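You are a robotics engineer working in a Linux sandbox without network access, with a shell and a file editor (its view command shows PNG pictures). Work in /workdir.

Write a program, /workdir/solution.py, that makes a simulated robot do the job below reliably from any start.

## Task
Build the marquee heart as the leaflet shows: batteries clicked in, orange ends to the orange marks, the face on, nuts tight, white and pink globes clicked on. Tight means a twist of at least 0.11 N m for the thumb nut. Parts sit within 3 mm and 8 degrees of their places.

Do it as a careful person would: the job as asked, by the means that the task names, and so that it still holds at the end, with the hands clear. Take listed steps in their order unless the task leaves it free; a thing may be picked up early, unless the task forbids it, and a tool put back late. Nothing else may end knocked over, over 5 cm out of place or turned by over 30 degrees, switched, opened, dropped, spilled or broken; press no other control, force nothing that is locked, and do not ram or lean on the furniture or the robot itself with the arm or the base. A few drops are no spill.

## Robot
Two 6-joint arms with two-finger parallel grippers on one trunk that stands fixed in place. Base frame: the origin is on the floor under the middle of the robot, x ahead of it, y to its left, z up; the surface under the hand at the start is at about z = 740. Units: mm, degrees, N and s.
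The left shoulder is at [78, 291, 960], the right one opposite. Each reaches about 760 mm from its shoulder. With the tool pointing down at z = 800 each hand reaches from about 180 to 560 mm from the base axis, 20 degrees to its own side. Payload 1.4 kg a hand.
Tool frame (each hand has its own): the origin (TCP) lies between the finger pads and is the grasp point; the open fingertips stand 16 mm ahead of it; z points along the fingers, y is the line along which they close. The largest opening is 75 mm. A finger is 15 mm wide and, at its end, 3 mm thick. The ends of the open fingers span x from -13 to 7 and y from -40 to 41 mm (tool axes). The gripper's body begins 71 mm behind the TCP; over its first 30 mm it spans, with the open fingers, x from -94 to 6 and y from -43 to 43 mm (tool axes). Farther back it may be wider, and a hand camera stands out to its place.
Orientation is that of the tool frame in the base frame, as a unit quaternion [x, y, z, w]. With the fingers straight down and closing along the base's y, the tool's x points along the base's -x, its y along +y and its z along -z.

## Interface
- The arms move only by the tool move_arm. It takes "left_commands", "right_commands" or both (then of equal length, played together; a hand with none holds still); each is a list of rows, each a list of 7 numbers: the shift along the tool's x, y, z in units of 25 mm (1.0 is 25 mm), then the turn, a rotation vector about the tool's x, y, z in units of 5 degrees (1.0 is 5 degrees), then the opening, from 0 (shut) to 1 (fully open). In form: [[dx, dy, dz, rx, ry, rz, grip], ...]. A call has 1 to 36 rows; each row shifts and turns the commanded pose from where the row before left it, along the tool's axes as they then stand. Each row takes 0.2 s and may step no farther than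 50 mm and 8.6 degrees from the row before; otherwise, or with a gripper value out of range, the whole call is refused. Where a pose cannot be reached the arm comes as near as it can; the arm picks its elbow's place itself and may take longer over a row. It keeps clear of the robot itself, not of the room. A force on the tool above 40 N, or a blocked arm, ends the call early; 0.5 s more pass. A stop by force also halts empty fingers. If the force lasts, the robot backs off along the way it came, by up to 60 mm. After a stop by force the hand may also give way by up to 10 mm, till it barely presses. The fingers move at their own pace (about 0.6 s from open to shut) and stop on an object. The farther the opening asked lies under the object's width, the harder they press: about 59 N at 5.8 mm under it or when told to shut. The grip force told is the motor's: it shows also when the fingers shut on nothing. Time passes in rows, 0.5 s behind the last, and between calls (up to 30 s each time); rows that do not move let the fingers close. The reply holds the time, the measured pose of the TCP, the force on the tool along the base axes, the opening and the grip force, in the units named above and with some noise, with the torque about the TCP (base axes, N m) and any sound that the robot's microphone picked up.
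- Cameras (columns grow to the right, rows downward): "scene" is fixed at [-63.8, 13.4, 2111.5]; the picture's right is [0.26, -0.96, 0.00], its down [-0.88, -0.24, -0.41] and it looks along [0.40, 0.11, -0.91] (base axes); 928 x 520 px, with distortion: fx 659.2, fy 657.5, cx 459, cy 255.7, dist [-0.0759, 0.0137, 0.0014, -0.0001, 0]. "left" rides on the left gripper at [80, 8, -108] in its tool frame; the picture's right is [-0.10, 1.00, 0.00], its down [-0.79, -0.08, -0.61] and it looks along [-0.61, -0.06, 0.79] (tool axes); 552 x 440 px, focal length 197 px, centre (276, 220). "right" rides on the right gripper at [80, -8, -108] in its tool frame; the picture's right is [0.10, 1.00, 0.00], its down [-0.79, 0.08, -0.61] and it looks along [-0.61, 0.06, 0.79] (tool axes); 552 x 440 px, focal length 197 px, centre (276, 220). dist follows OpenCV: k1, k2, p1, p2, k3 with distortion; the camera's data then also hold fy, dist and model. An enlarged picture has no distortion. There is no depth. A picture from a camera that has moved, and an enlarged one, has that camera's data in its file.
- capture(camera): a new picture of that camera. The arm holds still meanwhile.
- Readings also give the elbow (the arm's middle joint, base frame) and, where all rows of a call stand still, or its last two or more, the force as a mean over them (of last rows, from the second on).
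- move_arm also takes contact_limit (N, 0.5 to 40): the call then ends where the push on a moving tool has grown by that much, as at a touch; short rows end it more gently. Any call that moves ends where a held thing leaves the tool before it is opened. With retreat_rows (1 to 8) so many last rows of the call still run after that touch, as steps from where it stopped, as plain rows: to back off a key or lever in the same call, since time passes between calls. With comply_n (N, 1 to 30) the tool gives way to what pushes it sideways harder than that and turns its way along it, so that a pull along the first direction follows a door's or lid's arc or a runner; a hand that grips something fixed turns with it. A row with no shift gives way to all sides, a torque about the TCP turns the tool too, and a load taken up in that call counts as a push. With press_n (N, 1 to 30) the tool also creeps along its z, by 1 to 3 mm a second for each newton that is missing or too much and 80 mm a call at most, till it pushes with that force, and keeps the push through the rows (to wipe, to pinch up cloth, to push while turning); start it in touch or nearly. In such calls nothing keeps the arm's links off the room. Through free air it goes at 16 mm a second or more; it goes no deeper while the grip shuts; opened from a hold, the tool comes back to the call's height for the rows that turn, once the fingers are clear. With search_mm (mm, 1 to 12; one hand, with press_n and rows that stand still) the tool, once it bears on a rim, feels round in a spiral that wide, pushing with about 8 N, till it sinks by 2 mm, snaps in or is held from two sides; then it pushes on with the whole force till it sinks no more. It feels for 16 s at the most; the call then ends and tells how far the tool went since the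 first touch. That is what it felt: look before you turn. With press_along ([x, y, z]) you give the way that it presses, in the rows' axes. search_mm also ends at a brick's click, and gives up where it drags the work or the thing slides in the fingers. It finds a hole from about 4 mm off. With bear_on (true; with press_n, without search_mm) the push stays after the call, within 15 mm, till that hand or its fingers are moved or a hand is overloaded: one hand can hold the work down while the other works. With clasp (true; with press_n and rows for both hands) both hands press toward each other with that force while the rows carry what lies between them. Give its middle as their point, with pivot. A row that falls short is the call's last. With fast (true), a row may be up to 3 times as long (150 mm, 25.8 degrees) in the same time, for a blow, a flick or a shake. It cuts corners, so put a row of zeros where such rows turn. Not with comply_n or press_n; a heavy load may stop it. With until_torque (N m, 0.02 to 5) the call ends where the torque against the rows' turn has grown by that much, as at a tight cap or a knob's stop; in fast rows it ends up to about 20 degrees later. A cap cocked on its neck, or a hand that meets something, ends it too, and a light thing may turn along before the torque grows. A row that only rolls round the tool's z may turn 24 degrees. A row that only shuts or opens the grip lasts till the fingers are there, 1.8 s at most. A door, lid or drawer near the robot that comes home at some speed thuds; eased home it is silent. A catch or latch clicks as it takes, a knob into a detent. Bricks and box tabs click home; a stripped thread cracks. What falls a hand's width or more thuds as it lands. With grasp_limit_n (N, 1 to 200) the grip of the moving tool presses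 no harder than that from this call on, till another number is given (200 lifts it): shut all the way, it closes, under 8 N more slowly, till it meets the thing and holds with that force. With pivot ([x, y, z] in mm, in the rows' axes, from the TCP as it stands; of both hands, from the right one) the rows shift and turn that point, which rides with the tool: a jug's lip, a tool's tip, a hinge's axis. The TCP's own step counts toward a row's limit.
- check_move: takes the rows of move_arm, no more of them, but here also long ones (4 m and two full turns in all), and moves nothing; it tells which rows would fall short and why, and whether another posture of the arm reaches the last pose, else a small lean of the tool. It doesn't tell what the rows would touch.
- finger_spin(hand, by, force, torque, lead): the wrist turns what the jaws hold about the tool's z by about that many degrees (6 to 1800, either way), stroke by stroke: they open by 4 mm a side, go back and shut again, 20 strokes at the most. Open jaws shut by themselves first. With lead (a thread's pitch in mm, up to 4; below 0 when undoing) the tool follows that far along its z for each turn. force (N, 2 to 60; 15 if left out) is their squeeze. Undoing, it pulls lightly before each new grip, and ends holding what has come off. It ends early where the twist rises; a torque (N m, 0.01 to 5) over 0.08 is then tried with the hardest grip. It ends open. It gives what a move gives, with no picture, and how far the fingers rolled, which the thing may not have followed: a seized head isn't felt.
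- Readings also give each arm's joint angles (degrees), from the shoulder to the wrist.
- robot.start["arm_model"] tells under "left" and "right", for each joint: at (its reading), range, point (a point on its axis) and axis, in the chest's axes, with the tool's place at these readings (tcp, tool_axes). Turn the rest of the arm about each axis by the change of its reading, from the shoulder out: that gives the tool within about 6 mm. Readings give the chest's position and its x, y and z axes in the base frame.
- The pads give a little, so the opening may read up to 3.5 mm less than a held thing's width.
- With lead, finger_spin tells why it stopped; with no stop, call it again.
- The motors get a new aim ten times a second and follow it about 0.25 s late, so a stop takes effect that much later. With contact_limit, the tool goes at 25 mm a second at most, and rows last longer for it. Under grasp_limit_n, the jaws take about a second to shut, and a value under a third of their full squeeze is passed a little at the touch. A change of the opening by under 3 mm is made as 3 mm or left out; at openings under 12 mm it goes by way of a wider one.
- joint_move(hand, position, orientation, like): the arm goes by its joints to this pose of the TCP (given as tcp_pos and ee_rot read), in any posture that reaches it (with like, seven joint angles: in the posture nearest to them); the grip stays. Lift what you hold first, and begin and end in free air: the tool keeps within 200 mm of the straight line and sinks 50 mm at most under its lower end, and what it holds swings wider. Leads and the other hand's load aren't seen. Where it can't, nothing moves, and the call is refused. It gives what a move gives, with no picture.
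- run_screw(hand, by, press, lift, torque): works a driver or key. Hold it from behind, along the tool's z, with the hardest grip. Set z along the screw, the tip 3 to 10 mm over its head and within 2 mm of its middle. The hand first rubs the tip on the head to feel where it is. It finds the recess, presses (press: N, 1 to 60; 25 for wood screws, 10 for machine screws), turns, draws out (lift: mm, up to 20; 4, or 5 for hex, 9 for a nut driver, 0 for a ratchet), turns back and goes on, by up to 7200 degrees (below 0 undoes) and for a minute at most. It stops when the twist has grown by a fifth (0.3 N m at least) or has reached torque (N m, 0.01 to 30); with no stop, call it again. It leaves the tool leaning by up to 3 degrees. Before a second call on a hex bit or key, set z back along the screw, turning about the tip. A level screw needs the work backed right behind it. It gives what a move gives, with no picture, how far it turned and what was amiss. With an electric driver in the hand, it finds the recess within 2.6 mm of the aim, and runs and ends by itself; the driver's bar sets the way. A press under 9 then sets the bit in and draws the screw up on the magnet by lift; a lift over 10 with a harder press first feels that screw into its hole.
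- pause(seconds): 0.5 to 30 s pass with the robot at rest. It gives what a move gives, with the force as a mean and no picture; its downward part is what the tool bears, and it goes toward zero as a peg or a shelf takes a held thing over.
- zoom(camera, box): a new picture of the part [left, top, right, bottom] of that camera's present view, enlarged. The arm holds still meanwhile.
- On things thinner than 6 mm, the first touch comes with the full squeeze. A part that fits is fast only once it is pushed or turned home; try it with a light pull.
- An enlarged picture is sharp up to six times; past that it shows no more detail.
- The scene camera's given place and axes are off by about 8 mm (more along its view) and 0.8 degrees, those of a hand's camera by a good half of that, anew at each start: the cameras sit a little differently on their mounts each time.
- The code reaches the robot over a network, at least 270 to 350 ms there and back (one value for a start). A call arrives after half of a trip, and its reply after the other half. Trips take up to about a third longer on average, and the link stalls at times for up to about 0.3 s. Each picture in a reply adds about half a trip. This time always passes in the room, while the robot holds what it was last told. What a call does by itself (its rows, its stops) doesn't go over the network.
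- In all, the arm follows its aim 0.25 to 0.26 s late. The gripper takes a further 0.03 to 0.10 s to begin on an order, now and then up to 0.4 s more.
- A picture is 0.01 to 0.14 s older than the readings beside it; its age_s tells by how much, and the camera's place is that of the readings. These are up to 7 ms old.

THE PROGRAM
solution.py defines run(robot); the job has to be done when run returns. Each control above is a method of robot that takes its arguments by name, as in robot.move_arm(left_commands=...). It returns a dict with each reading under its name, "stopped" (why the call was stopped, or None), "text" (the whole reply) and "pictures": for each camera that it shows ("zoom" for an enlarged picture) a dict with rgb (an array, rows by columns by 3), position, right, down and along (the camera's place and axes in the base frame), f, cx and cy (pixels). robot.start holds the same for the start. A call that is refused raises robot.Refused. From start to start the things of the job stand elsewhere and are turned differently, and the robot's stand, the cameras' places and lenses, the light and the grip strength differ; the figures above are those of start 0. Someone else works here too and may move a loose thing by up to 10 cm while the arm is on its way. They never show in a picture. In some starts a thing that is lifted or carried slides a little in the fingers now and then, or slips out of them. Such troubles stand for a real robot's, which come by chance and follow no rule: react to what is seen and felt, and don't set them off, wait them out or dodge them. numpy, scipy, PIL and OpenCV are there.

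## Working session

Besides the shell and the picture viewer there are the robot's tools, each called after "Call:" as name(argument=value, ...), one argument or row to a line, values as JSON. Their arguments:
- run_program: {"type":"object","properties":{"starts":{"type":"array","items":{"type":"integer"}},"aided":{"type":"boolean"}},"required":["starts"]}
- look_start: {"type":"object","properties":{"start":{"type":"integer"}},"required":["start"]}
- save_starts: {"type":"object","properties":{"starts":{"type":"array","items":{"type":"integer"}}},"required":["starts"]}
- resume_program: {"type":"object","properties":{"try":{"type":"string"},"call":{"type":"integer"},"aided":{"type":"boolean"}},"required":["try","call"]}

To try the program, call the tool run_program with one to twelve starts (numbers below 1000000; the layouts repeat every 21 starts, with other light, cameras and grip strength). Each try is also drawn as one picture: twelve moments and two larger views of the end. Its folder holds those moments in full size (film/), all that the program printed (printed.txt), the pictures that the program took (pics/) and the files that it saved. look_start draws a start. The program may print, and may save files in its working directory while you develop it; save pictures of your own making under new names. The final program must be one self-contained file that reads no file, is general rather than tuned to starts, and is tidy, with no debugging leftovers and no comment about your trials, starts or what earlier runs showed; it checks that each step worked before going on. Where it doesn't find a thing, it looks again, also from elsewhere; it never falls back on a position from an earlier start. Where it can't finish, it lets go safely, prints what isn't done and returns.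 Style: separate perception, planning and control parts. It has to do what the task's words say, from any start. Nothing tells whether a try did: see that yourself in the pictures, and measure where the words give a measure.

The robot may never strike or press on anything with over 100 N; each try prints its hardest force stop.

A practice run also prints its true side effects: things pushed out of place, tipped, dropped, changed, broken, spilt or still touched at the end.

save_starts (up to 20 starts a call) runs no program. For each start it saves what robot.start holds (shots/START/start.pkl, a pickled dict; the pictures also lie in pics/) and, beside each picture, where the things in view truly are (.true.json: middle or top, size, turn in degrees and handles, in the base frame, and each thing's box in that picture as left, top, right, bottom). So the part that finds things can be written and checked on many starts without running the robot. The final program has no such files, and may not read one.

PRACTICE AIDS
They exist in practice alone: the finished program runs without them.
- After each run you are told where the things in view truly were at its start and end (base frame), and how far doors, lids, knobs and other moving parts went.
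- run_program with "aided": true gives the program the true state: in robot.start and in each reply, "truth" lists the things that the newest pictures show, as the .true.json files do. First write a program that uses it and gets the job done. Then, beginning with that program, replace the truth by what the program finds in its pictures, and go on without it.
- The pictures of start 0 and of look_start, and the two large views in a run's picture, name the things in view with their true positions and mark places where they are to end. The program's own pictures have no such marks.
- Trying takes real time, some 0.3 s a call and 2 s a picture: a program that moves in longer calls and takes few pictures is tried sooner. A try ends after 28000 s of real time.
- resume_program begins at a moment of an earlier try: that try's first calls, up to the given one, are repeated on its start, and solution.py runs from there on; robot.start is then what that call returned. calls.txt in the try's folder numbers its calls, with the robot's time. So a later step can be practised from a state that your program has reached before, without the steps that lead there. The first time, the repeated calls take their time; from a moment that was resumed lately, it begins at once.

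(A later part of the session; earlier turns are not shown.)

```bash
cd /workdir && cat src/50_job.py
```

```text
# ======================================================================================
# The job
# ======================================================================================

SNUG = 0.09  # N m: a nut begins to bear
TIGHT = 0.15  # the twist that the task asks for, with a margin
FIRM = 0.24  # more than the friction of the wrist and of the thread can add up to


class Workbench:
    """Both arms at the table: getting about, looking, taking things up and putting them down."""

    def __init__(self, robot):
        self.arms = [Arm(robot, "left"), Arm(robot, "right")]
        self.models = [arm.model for arm in self.arms]
        self.arm = self.arms[1]  # the one at work; the other is kept out of its way
        self.scene = Scene()
        self.held = self.hold = None  # the thing in the hand and its pose in the tool frame
        self.taken_from = None  # how to put it back
        self.box_lost = False

    def relief(self, without=None):
        things = [thing for thing in self.scene.things if thing not in (without, self.held)]
        return Relief(self.scene.ground, [solid for thing in things for solid in thing.bulk])

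    def has_room(self, tool, gap):
        cost = strain(self.arm.model, tool[None]) + crowding(self.relief(), tool[None], np.array([round(gap)]))
        return np.isfinite(cost[0])

    def go(self, pose, gap=None):
        points = hand_points(round(max(self.arm.opening, gap or 0)))
        if self.held:
            points = np.concatenate([points, *(solid[::3] for solid in Thing(self.held.kind, self.hold).bulk)])
        if gap:
            self.arm.grip = gap / FULL_OPENING
        self.arm.follow(route(self.arm.model, self.relief(), points, self.arm.pose, pose, 28 if self.held else 40))

    def slide(self, pose, step=10, touching=False):
        self.arm.follow(line(self.arm.pose, pose, step), touching)

    def park(self):
        self.go(self.arm.model.forward(self.arm.model.home))

    def use(self, arm):
        if arm is not self.arm:
            self.park()
            self.arm = arm

    def survey(self):
        """Pictures of the whole table."""
        views = []
        for arm, rows in zip(self.arms, ((420, 190), (-60, -320))):
            self.use(arm)
            for y, xs in zip(rows, ((290, 460, 650), (650, 460, 290))):
                for x in xs:
                    target = np.array([x, y, TABLE])
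                    self.go(survey_pose(arm.model, self.relief(), target), FULL_OPENING)
                    views += [arm.look(target[None], 276), arm.look()]
        return views[::2] + views[1::2]

    def calibrate(self):
        """Calibrates both arms on the box and the face. Returns the pictures of the box."""
        scene = self.scene
        sightings = {scene.box: [], scene.face: []}
        for arm, thing, count in ((1, scene.box, 8), (0, scene.box, 8), (0, scene.face, 3)):
            self.use(self.arms[arm])
            for pose in calibration_poses(self.arm.model, self.relief(), thing.centre, count):
                self.go(pose)
                view = self.arm.look(thing.centre + at_height(135 * circle(12), 20))
                sighting = find_heart(view, thing.kind, thing.centre, 120)
                if sighting.share > 0.55:
                    sightings[thing].append(sighting)
        for least in (0, 0.5, 0.55):
            if any(sum(s.view.model is model for s in sightings.get(scene.box, [])) < 5 for model in self.models):
                raise Failed("the box doesn't show well enough")
            for thing, pose in zip(list(sightings), calibrate(self.models, list(sightings.values()))):
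                thing.pose, views = pose, [sighting.view for sighting in sightings.pop(thing)]
                for view in views:
                    view.place()
                    sighting = fit([view], SHAPES[thing.kind], pose, spread_of(3, 3, 1, 1))
                    if sighting.share > least:
                        sightings.setdefault(thing, []).append(sighting)
        return [sighting.view for sighting in sightings[scene.box]]

    def get_ready(self):
        """Takes stock of the table. Returns the way in which each battery is to point."""
        self.scene = scene = Scene()
        for model in self.models:
            model.errors = np.zeros(len(model.SPREAD))
        views = self.survey()
        box, face = (locate_heart(views, kind) for kind in ("box", "face"))
        if box is None or face is None:
            raise Failed("the box and the face aren't both to be found")
        scene.box, scene.face = Thing("box", flat_on_table(box)), Thing("face", flat_on_table(face))
        scene.map_table(views)
        close_views = self.calibrate()
        for view in views:
            view.place()
        scene.map_table(views)
        for kind in PARTS:
            scene.take_stock(views, kind)
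        return [marked_end(close_views, scene.box.pose, holder) for holder in HOLDERS]

    def look_from(self, point, distance, away_from=(), part=None):
        """Brings the camera to view a point, though not along any of the given directions.

        It looks from above, or, for a part that lies there, from a side on which nothing hides it.
        """
        model = self.arm.model
        poses, sights = viewpoints(model, self.relief(), point, 150, (distance, 1.3 * distance, 1.7 * distance), 12)
        if not len(poses):
            raise Failed("the place can't be looked at")
        eyes, slant = pos(poses @ model.mount), 38 * DEG if part else 0
        costs = (2 * (angle_between(sights, -Z) - slant) ** 2 + length(eyes - point) / distance
                 + 0.2 * length(model.solve(poses) - self.arm.q))
        if part:
            costs += 3 * self.relief(part).hides(point, eyes)
        for direction in away_from:
            costs += 4 * np.maximum(30 * DEG - angle_between(sights, direction), 0)
        self.go(poses[np.argmin(costs)], None if self.held else FULL_OPENING)

    def search(self, kind, near=None, tries=0):
        """Looks for the parts of a kind that are missing: round a point from three sides, then everywhere."""
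        scene, views = self.scene, []
        for centre in (None,) if near is None else (near, near, near, None):
            if centre is None:
                views = self.survey()
            else:
                self.look_from(near, 260, [near - view.eye for view in views])
                views += [self.arm.look(near + at_height(130 * circle(8), 0))]
            if scene.take_stock(views, kind, centre, tries):
                break

    def lose(self, thing, near):
        self.scene.parts.remove(thing)
        self.search(thing.kind, near, thing.tries)

    def refresh(self, thing):
        """Looks at a part from where the hand is. Returns whether it is still about there."""
        return self.scene.recheck(self.arm.look(thing.centre + at_height(45 * circle(4), 0), 120), thing)

    def peek(self, thing, gap):
        """If a part is hidden from here, looks from elsewhere and comes back. Returns whether it showed."""
        here = self.arm.pose
        if not self.relief(thing).hides(thing.centre, pos(here @ self.arm.model.mount)):
            return False
        self.look_from(thing.centre, 190, [thing.centre - view.eye for view in thing.views], thing)
        showed = self.refresh(thing)
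        self.go(here, gap)
        return showed

    def measure(self, kind, pose, tilt=0.3):
        """The box, the face or the two together, as seen from where the hand is."""
        view = self.arm.look(carry(pose, at_height(OUTLINE, 30)))
        if self.held:
            view.hide(Thing(self.held.kind, view.tool @ self.hold).bulk)
        return self.scene.fit_heart(view, kind, pose, tilt, self.held)

    def find_again(self, kind, near):
        """The pose of the box, the face or the two together: seen from above a point, or found anywhere."""
        self.look_from(near, 300)
        pose = locate_heart([self.arm.look()], kind)
        if pose is None or pose[2, 3] < TABLE - 8:
            arm, pose = self.arm, locate_heart(self.survey(), kind)
            self.use(arm)
        if pose is None:
            raise Failed(f"the {kind} isn't to be found")
        return flat_on_table(pose) if pose[2, 3] < TABLE + 5 and pose[2, 2] > np.cos(2.5 * DEG) else pose

    def measure_box(self):
        """The pose of the box as this hand sees it."""
        seen = self.measure(self.scene.box_looks, self.scene.box.pose)
        self.box_lost = seen.share < 0.45
        if self.box_lost:
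            raise Failed("the box isn't where it was")
        self.scene.move_box(seen.pose)
        return seen.pose

    def measure_hold(self, slack=0.7):
        """Looks how the held thing sits in the fingers."""
        view = self.arm.look(np.concatenate(Thing(self.held.kind, self.arm.pose @ self.hold).solids), 130)
        seen = fit_held(view, self.held.kind, self.hold, slack)
        self.hold = inverse(view.tool) @ seen.pose
        return seen

    def plan(self, thing, goal):
        """The next transfer on a thing's way to its goal (with none: into the open), if a hand can get at it."""
        grip, relief = GRIPS[thing.kind], self.relief(thing)
        spots = free_spots(self.scene, relief)
        if goal is None:
            return plan_rescue(self.models, relief, thing, [spot for spot in spots if spot[0][2] == TABLE] or spots)
        sources = [Station(self.models, grip, pose, misses=thing.misses) for pose in starting_poses(thing)]
        rests = [Station(self.models, grip, pose, cost) for pose, cost in resting_poses(thing.kind, spots)
                 if not any(alike(pose, used, 30, 20) for used in thing.rests)]
        goal = Station(self.models, grip, goal, grip.last_costs, max(round(grip.width + 6), 14), 2)
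        goal.check(relief)
        if np.isinf(goal.costs).all():
            raise Failed("no hand can get at its seat")
        any_way_up = thing.kind in ("battery", "face")
        transfer = plan_transfer(relief, sources, rests, goal, lambda pose: any_way_up or pose[2, 2] > 0.95)
        return transfer if transfer or thing.kind == "face" else plan_rescue(self.models, relief, thing, spots)

    def hover(self, thing, goal):
        """Brings a hand over a thing. Returns the transfer and the tool pose for taking it, if it is there."""
        transfer = self.plan(thing, goal)
        self.use(self.arms[transfer.arm if transfer else int(thing.centre[1] < 0)])
        if thing.kind == "face":
            thing.pose = self.find_again("face", thing.centre)
        elif not thing.views:
            sights = [thing.axis - Z, -thing.axis - Z]
            if transfer:
                sights.append(thing.centre - pos(shifted(transfer.pick, 45 * Z) @ self.arm.model.mount))
            self.look_from(thing.centre, 190, sights, thing)
            if not self.refresh(thing):
                return None
        for _ in range(4):
            transfer, expected = self.plan(thing, goal), thing.pose
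            if not transfer:
                thing.views = {}
                raise Failed("no hand can get at it")
            self.use(self.arms[transfer.arm])
            self.go(shifted(transfer.pick, 45 * way_out(transfer.pick)), transfer.gap)
            if thing.kind == "face":
                seen = self.measure("face", thing.pose, 5)
                thing.pose = seen.pose if seen.share > 0.6 else self.find_again("face", thing.centre)
            elif not (self.refresh(thing) or self.peek(thing, transfer.gap)):
                return None
            if alike(thing.pose, expected, 6, 9):
                if thing.kind == "face":
                    return transfer, thing.pose @ inverse(expected) @ transfer.pick
                return transfer, shifted(transfer.pick, thing.centre - pos(expected))
        raise Failed("it isn't clear how it lies")

    def take(self, thing, transfer, tool):
        """From above the thing: down to this tool pose, grip, and up again."""
        self.slide(shifted(tool, 25 * way_out(tool)))
        self.slide(tool, 7)
        if self.arm.settle(tool, 10 * Z) > 6.5:
            thing.views, thing.misses = {}, (*thing.misses, tool)
            self.slide(shifted(tool, 45 * way_out(tool)), 8)
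            raise Failed("the fingers don't get round it")
        self.hold = inverse(self.arm.pose) @ thing.pose
        self.held, thing.views, self.taken_from = thing, {}, (tool, thing.pose, transfer.gap)
        for force in GRIPS[thing.kind].forces:
            self.arm.set_fingers(0, grasp_limit_n=force)
        if self.holding():
            self.slide(shifted(tool, 40 * Z), 8)
        if not self.holding():
            raise Failed("it isn't in the fingers")
        self.measure_hold(1.7)

    def holding(self):
        span = np.ptp(np.concatenate(Thing(self.held.kind, self.hold).solids)[:, 1])
        width = min(GRIPS[self.held.kind].width, span)
        return max(width - 3.5, width / 2) < self.arm.opening < span + 2

    def let_go(self, gap):
        """Opens the fingers and draws the hand back."""
        self.arm.set_fingers(gap)
        self.held = None
        self.slide(shifted(self.arm.pose, 45 * way_out(self.arm.pose)), 8)

    def put_down(self, planned, pose, gap):
        """Sets the held thing down, turned as nearly to this pose as the room for the hand allows."""
        thing = self.held
        self.go(shifted(planned, 25 * Z))
        self.measure_hold()
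        floor = TABLE + on_map(self.relief().heights, pos(pose))
        for share in (1, 0.7, 0.4, 0):
            tool = aligned(planned, self.hold, pose, ORIGIN, share)
            corners = np.concatenate(Thing(thing.kind, tool @ self.hold).solids)
            tool = shifted(tool, (floor - corners[:, 2].min()) * Z)
            if self.has_room(tool, gap):
                break
        self.slide(shifted(tool, 5 * Z), 7)
        self.slide(shifted(tool, -3 * Z), 2.5, touching=True)
        thing.pose, thing.rests = tool @ self.hold, (*thing.rests[-2:], pose)
        self.let_go(gap)
        if thing.kind != "face":
            self.refresh(thing)

    def fetch(self, kind, seat):
        """Takes up a part in a hold that suits its seat. Returns the tool pose that puts it there."""
        thing = self.choose(kind, pos(self.scene.box.pose @ seat))
        for _ in range(8):
            found = self.hover(thing, self.scene.box.pose @ seat)
            if not found:
                self.lose(thing, thing.centre)
                raise Failed("it isn't where it was")
            transfer, tool = found
            self.take(thing, transfer, tool)
            if transfer.last:
                return transfer.place
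            self.put_down(transfer.place, transfer.target, transfer.gap)
        raise Failed("it can't be brought into a hold that suits its seat")

    def lay_out(self):
        """Brings into the open the parts that lie at the very end of the arms' reach or might roll off the table."""
        for thing in sorted(self.scene.parts, key=lambda part: part.centre[0]):
            far = min(length((thing.centre - pos(model.base))[:2]) for model in self.models) > 675
            if thing.tries < 2 and (far or self.scene.may_roll_off(thing)):
                thing.tries += 1
                found = self.hover(thing, None)
                if found:
                    transfer, tool = found
                    self.take(thing, transfer, tool)
                    self.put_down(transfer.place, transfer.target, transfer.gap)

    def choose(self, kind, seat):
        """A loose part of a kind: one that blocks the seat, else one little tried, on the heart, well seen, near."""
        scene = self.scene
        if kind in PARTS and all(part.tries > 1 for part in scene.loose(kind)):
            self.search(kind)
        if not scene.loose(kind):
            raise Failed("there is none to be found")
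        thing = min(scene.loose(kind), key=lambda part: (
            length(part.centre - seat) > 25,
            part.tries - 2.5 * (part.centre[2] > TABLE + DECK) + (part.quality < 0.65),
            length(part.centre - scene.box.centre)))
        thing.tries += 1
        return thing

    def recover(self):
        """After a failure: frees the hand, and finds again what has fallen or moved."""
        thing = self.held
        if thing:
            self.arm.set_fingers(0)
            if self.holding():
                self.slide(shifted(self.arm.pose, 25 * Z), 7)
                self.put_down(*self.taken_from)
            else:
                thing.pose = flat_on_table(self.arm.pose @ self.hold)
                self.let_go(max(self.arm.opening + 8, GRIPS[thing.kind].gaps.min()))
                if thing.kind != "face":
                    self.lose(thing, thing.centre + 14 * Z)
        if self.box_lost:
            self.scene.move_box(self.find_again(self.scene.box_looks, self.scene.box.centre))
            self.box_lost = False


@dataclass
class Step:
    name: str
    kind: str
    seat: np.ndarray  # the part's pose in the frame of the box
    part: Thing = None  # once it is on that seat
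    presses: int = 0
    done: bool = False


def leaflet_steps():
    steps = [Step(f"battery {i + 1}", "battery", frame(position=at_height(holder, HOLDER_FLOOR + CELL_RADIUS)))
             for i, holder in enumerate(HOLDERS)]
    steps.append(Step("the face", "face", frame(position=BOX_HEIGHT * Z)))
    for kind, places, foot in (("nut", STUDS, HUB_END), ("white globe", POSTS[::2], NECK_END),
                               ("pink globe", POSTS[1::2], NECK_END)):
        steps += [Step(f"{kind} {i + 1}", kind, frame(position=at_height(place, DECK + foot)))
                  for i, place in enumerate(places)]
    return steps


class Job(Workbench):
    """The steps of the leaflet, each checked before the next."""

    ATTEMPTS = 8

    def __init__(self, robot):
        super().__init__(robot)
        self.steps = leaflet_steps()

    def persist(self, name, action, *arguments):
        """Tries an action till it works, and returns what it gives."""
        for _ in range(self.ATTEMPTS):
            try:
                self.recover()
                return action(*arguments)
            except Failed as failure:
                print(f"{name}: {failure}")
        raise Failed(f"{name} didn't work in {self.ATTEMPTS} attempts")

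    def prepare(self):
        for arm in self.arms:
            self.persist("tucking the arms in", arm.tuck_in)
        for step, direction in zip(self.steps, self.persist("taking stock", self.get_ready)):
            step.seat = frame_along(direction, pos(step.seat))
        with suppress(Failed):
            self.persist("laying the parts out", self.lay_out)

    def do(self, step):
        action = {"face": self.put_face_on, "nut": self.screw_nut_on}.get(step.kind, self.click_in)
        self.persist(step.name, action, step)
        step.done = True

    def take_aim(self, planned, seat, point):
        """Looks at the held part and at the box. Returns the tool pose that puts the part on its seat."""
        self.measure_hold()
        tool = aligned(planned, self.hold, self.measure_box() @ seat, point)
        correction = angle_between(axis_of(tool), axis_of(planned))
        if correction > 10 * DEG and not self.has_room(tool, self.arm.opening + 7):
            raise Failed("it has slid too far in the fingers")
        return tool

    def offer(self, planned, seat, point, above, entered, aside):
        """Lowers the held part from a height above its seat till it is less than entered over it and aside from it.

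        point is the point of the part that has to meet the seat. Returns the tool pose for the seated part.
        """
        self.go(shifted(planned, (above + 12) * Z))
        allowance = np.zeros(3)  # for the way in which the arm keeps missing
        for attempt in range(8):
            tool = self.take_aim(planned, seat, point)
            for _ in range(5):
                self.arm.follow([shifted(tool, allowance + (above + height) * Z) for height in (9, 9, 6, 3, 1, 0)])
                miss = at_height(self.offset_from(tool, point), 0)
                if length(miss) < 1.3:
                    break
                allowance -= 0.5 * miss
            self.slide(shifted(tool, allowance - 2 * Z), 2, touching=True)
            self.arm.push(shifted(tool, self.offset_from(tool, point)[2] * Z), pos(self.hold), downward(1.5, 3))
            if aside < 3:  # finer than the readings can tell
                tool = self.take_aim(planned, seat, point)
            offset = self.offset_from(tool, point)
            if offset[2] < entered and length(offset[:2]) < aside * (1 + attempt / 8):
                return tool
            allowance -= 0.4 * at_height(offset, 0).clip(-3, 3)
            self.slide(shifted(tool, (above + 12) * Z), 7)
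        raise Failed("it doesn't find its seat")

    def offset_from(self, tool, point):
        return carry(self.arm.pose @ self.hold, point) - carry(tool @ self.hold, point)

    def leave(self, step):
        """Lets go of the held part on its seat."""
        step.part, self.held.seat = self.held, step.seat
        self.scene.move_box(self.scene.box.pose)
        self.let_go(max(GRIPS[step.kind].width + 7, 15))

    def take_back(self, step, why):
        """Counts a part that isn't on its seat as a loose one again."""
        step.part.seat, step.part.quality, step.part = None, 0.0, None
        raise Failed(why)

    def inspect(self, step):
        """How far a part is from its seat, as a twist in the axes of the box."""
        box = self.measure_box()
        expected = box @ step.seat
        view = self.arm.look(np.concatenate(Thing(step.kind, expected).solids), 130)
        others = self.scene.solids_near(pos(expected), 70, but=[step.part])
        shape, spread = SHAPES[step.kind], spread_of(1.5, 2, 4, 4)
        seen = max((fit([view], shape, shifted(expected, height * Z), spread, others, reaches)
                    for height, reaches in ((0, (5, 3, 2, 1)), (0, (2, 1)), (2.5, (2, 1)), (5, (2, 1)))),
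                   key=lambda sighting: sighting.merit)
        if seen.share < 0.4 and not has_colour(view, step.part):
            self.take_back(step, "it isn't on its seat")
        return (twist_between(expected, seen.pose).reshape(2, 3) @ rot(box)).ravel()

    def press(self, step, tool):
        """Presses the held part down, harder and harder, till it clicks. Returns whether it did."""
        arm, point = self.arm, pos(self.hold)
        step.presses += 1
        for force in (10, 17, 23, 28, 32, 36)[:(5 + step.presses) // 2]:
            arm.push(tool, point, downward(force - 3, force), 2)
            if "snap" in arm.heard or length(arm.force) > 31:
                break
        arm.push(tool, point, downward(8, 3, 0), 2)
        return "snap" in arm.heard

    def click_in(self, step):
        if not step.part:
            planned = self.fetch(step.kind, step.seat)
            approach = (ORIGIN, 14, 9, 4) if step.kind == "battery" else (-NECK_END * Z, 13, 5, 6)
            self.arm.heard = ""
            if not any(self.press(step, self.offer(planned, step.seat, *approach)) for _ in range(2)):
                raise Failed("it doesn't click in")
            self.leave(step)
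        self.inspect(step)

    def lay_face_on(self, step):
        planned = self.fetch("face", step.seat)
        aside = 60 * unit(at_height(self.scene.box.centre - pos(planned), 0)) + 45 * Z
        for _ in range(5):
            self.go(shifted(self.scene.box.pose @ step.seat @ inverse(self.hold), aside))
            self.measure_hold()
            goal = self.measure_box() @ step.seat
            self.slide(shifted(goal @ inverse(self.hold), 22 * Z))
            self.measure_hold()
            tool = goal @ inverse(self.hold)
            self.slide(shifted(tool, -2 * Z), 2, touching=True)
            self.measure_hold()
            if carry(inverse(goal) @ self.arm.pose @ self.hold, at_height(POSTS, 0))[:, 2].max() < 4:
                break
            self.slide(shifted(tool, 30 * Z), 7)
        else:
            raise Failed("it doesn't go over the posts")
        self.leave(step)

    def put_face_on(self, step):
        if not step.part:
            self.lay_face_on(step)
        self.look_from(step.part.centre, 230)
        miss = self.inspect(step)
        if length(miss[:3]) > 3 or length(miss[3:]) > 2 * DEG:
            self.take_back(step, "it doesn't lie flat on the box")

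    def screw_nut_on(self, step):
        if not step.part:
            self.offer(self.fetch("nut", step.seat), step.seat, -HUB_END * Z, 12, 9, 1.2)
            self.leave(step)
        miss = self.inspect(step)
        if length(miss[:2]) > 3.5 or miss[2] < -2.5 or length(miss[3:5]) > 12 * DEG:
            self.take_back(step, "it isn't on its stud, hub down")
        self.tighten(step, np.clip(miss[2], 0, THREAD_LENGTH))
        if self.inspect(step)[2] > 1.5:
            raise Failed("it is tight before it is down")

    def tighten(self, step, height):
        """Turns a nut down from a height over its seat till it has felt firm in two strokes, or tight in more."""
        number, planned = plan_stroke(self.models, self.relief(step.part), step.part.pose)
        self.use(self.arms[number])
        arm, centre = self.arm, step.part.centre
        point = carry(inverse(planned[0]), centre)
        self.go(shifted(planned[0], 22 * Z), STROKE_GAP)
        friction = self.twist(shifted(planned[:5], 22 * Z), point, 0)
        arm.follow(shifted(planned[4::-1], 22 * Z))
        arm.settle(shifted(planned[0], 18 * Z), point)
        box, twist, evidence = self.measure_box(), 0, 0
        try:
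            while evidence < 2:
                if height < -6:
                    raise Failed("it doesn't get tight")
                stroke = shifted(planned, pos(box @ step.seat) + max(height, 0) * Z - centre)
                if twist > SNUG or height < -3:
                    turns, torque = self.turn_nut(stroke[:6], point, 45, 12, 1, friction + FIRM)
                elif height < 1:
                    turns, torque = self.turn_nut(stroke, point, 28, 8, 7, friction + SNUG)
                else:
                    turns, torque = self.turn_nut(stroke, point, 14, 5, len(stroke), friction + SNUG)
                before, box = box, self.measure_box()
                height, twist = height - THREAD_PITCH * turns, torque - friction
                must_be_down = height < -3 or twist_between(before, box)[5] < -3 * DEG
                evidence += twist > TIGHT if must_be_down else np.interp(twist, (TIGHT, FIRM), (0, 1)) ** 2
        finally:
            self.let_go(STROKE_GAP)

    def turn_nut(self, stroke, point, squeeze, press, rows, enough):
        """One stroke there and back. The torque is felt every so many rows, and the stroke ends when it is enough.

        Returns the turns made and the highest torque.
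        """
        arm, torque = self.arm, -np.inf
        self.slide(stroke[0], 4, touching=True)
        arm.set_fingers(0, grasp_limit_n=squeeze)
        if abs(arm.opening - 2 * NUT_RADIUS) > 3.5:
            raise Failed("it isn't between the fingers")
        for piece in np.split(np.arange(len(stroke)), range(max(rows, 3), len(stroke), rows)):
            torque, last = max(torque, self.twist(stroke[piece], point, press)), piece[-1]
            if torque > enough:
                break
        arm.push(stroke[last], point, downward(2, 0))
        arm.set_fingers(STROKE_GAP)
        arm.follow(stroke[last::-1])
        return (last - 1.5) * STROKE_STEP / 360, torque

    def twist(self, poses, point, press):
        """Turns the hand while it presses down. Returns the torque against a clockwise turn."""
        self.arm.push(poses, point, downward(*[press] * len(poses)))
        return self.arm.torque[2]

    def look_over(self):
        """A last look at the heart: a globe that is gone from its seat is to be done again."""
        self.look_from(self.scene.box.centre + DECK * Z, 260)
        self.measure_box()
        view = self.arm.look(carry(self.scene.box.pose, at_height(OUTLINE, DECK + NECK_END)))
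        for step in self.steps:
            if "globe" in step.kind and view.shows(step.part.centre) and not has_colour(view, step.part):
                step.part.seat, step.part, step.done = None, None, False

    def build(self):
        self.prepare()
        for _ in range(3):
            undone = [step for step in self.steps if not step.done]
            for step in undone:
                self.do(step)
            if undone:
                self.persist("the last look", self.look_over)

    def finish(self):
        """Puts back what is in the hand and takes the hand away."""
        self.persist("clearing the hands", self.park)


def run(robot):
    job = Job(robot)
    for stage in (job.build, job.finish):
        try:
            stage()
        except Failed as failure:
            print(f"Giving up: {failure}")
    undone = [step.name for step in job.steps if not step.done]
    print("Not done: " + ", ".join(undone) if undone else "The heart is built.")
```

```bash
cd /workdir && cat src/40_control.py
```

```text
# ======================================================================================
# Control
# ======================================================================================


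class Stopped(Failed):
    """The robot ended a move early."""


def downward(*forces):
    return np.outer(forces, [0, 0, -1, 0, 0, 0])


class Arm:
    """Moves one arm to true poses, allowing for the errors of its readings and for its friction.

    It pushes by commanding each joint beyond its place, as far as that joint's softness calls for.
    """

    def __init__(self, robot, hand):
        self.robot, self.hand = robot, hand
        self.model = ArmModel(hand, robot.start)
        picture = robot.start["pictures"][hand]
        self.lens, self.tint = {key: picture[key] for key in ("f", "cx", "cy")}, grey_of(picture["rgb"])
        self.friction = np.array([0.22, 0.7, 0.5, 0.3, 0.33, 0.28]) * DEG
        self.slack = np.zeros(6)
        self.q = self.aim = self.model.read_joints(robot.start)  # read and commanded joint angles
        self.doubt = np.ones(6)  # how far the next reading may revise the commanded angles
        self.grip, self.heard = 1.0, ""
        self.note(robot.start)

    @property
    def pose(self):
        return self.model.true_pose(self.q, self.slack)

    def moved_to(self, q):
        self.slack = np.clip(self.slack + (q - self.q) / self.model.BACKLASH, -1, 1)
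        self.q = q

    def note(self, reply):
        self.moved_to(self.model.read_joints(reply))
        self.opening = reply[self.hand + "_grip_width"]
        self.force = np.array(reply[self.hand + "_ft_force"])
        self.torque = np.array(reply[self.hand + "_wrist_torque"])

    def send(self, rows, **options):
        for first in range(0, len(rows), 36):
            commands = [[*map(float, row), self.grip] for row in rows[first:first + 36]]
            try:
                reply = self.robot.move_arm(**{self.hand + "_commands": commands}, **options)
            except self.robot.Refused as refusal:
                raise Failed(f"a move was refused: {refusal}")
            self.heard += str(reply.get("heard", ""))
            if any("out of reach" in reading for reading in reply):
                self.doubt = np.ones(6)
            if reply["stopped"]:
                break
        return reply

    def rows_through(self, aims):
        poses = self.model.chain(np.array([self.aim, *aims]), self.model.nominal_base)[2]
        poses = np.concatenate([poses[:1]] + [line(a, b, 44.5) for a, b in zip(poses, poses[1:])])
        steps = inverse(poses[:-1]) @ poses[1:]
        return np.c_[pos(steps) / 25, turn_vector(rot(steps)) / (5 * DEG)]

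    def joints_for(self, poses):
        """The readings at which the tool truly has these poses."""
        q = self.model.solve(np.asarray(poses))
        return q - self.model.deviation(q - self.model.errors[:6], 0)

    def command(self, aims, hold, **options):
        reply = self.send(np.r_[self.rows_through(aims), np.zeros((hold, 6))], **options)
        if reply["stopped"]:
            self.note(reply)
            self.aim, self.doubt = self.q, np.ones(6)
            raise Stopped(reply["stopped"])
        self.aim = [self.aim, *aims][-1]
        self.doubt = self.doubt + np.clip(0.5 - self.doubt, 0, 0.003 * len(aims))
        return reply

    def follow(self, poses, touching=False):
        """Runs through these poses, one a row."""
        q, slack, aims, track = self.q, self.slack, [], []
        for goal in self.joints_for(poses):
            miss = goal + self.model.BACKLASH * slack - q
            way = np.sign(miss) * (np.abs(miss) > 0.03 * DEG)
            slack = np.where(way, way, slack)
            q = np.where(way, goal + self.model.BACKLASH * slack, q)
            aims.append(q + way * self.friction)
            track.append(q)
        reply = self.command(aims, 1)
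        if not touching:
            lag = self.model.read_joints(reply) - q
            self.learn(np.array(track) + np.linspace(0, lag, len(track) + 1)[1:], way)
        self.note(reply)

    def tuck_in(self):
        """Swings the arm home from a place high over the table."""
        self.follow(paced(self.model.forward(np.linspace(self.model.solve(self.pose), self.model.home, 80)), 40))

    def settle(self, pose, point):
        """Corrects the tool's pose till a point that rides with it is close enough, or the hand bears on something.

        Returns how far off that point remains.
        """
        for tolerance in (1.3, 1.7, 2, 2, 2, 2.5, 2.5, 3, 3, 3.5, np.inf):
            miss = length(carry(self.pose, point) - carry(pose, point))
            if miss < tolerance or self.force[2] > 7:
                return miss
            self.follow([pose])

    def push(self, poses, point, wrenches, hold=1):
        """Puts forces (N) and torques (N m) on a point that rides with the tool, one a row."""
        q = self.joints_for(poses)
        self.note(self.command(q + self.model.overreach(q, carry(poses, point), wrenches), hold))

    def set_fingers(self, gap, **options):
        self.grip = gap / FULL_OPENING
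        self.note(self.command([], 2, **options))

    def learn(self, track, way):
        """Joints that slid up to the end of a move show their friction and where the command stands."""
        slid = np.zeros(6)
        for q in track:
            slid = 0.7 * slid + q - self.q
            self.moved_to(q)
        sliding = slid * way > 0.3 * DEG
        lag = self.aim - self.q
        surplus = lag - np.where(sliding, way * self.friction, lag.clip(-self.friction, self.friction))
        self.friction += 0.06 * sliding * (self.doubt < 0.4) * np.clip(way * surplus, -0.3 * DEG, 0.3 * DEG)
        self.aim = self.aim - self.doubt * surplus
        self.doubt = np.where(sliding, np.maximum(self.doubt / (1 + self.doubt), 0.06), self.doubt)

    def look(self, points=None, least=184):
        """A picture, enlarged to show these points if any are given."""
        if points is None:
            picture = self.robot.capture(camera=self.hand)["pictures"][self.hand]
        else:
            box = zoom_box(self.model, self.lens, self.pose, points, least)
            picture = self.robot.zoom(camera=self.hand, box=box)["pictures"]["zoom"]
        tool = camera_pose(picture) @ inverse(self.model.nominal_mount)
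        self.q = self.model.solve(self.model.base @ inverse(self.model.nominal_base) @ tool)
        return View(picture, self.tint, self.model, self.q, self.slack, self.opening)
```

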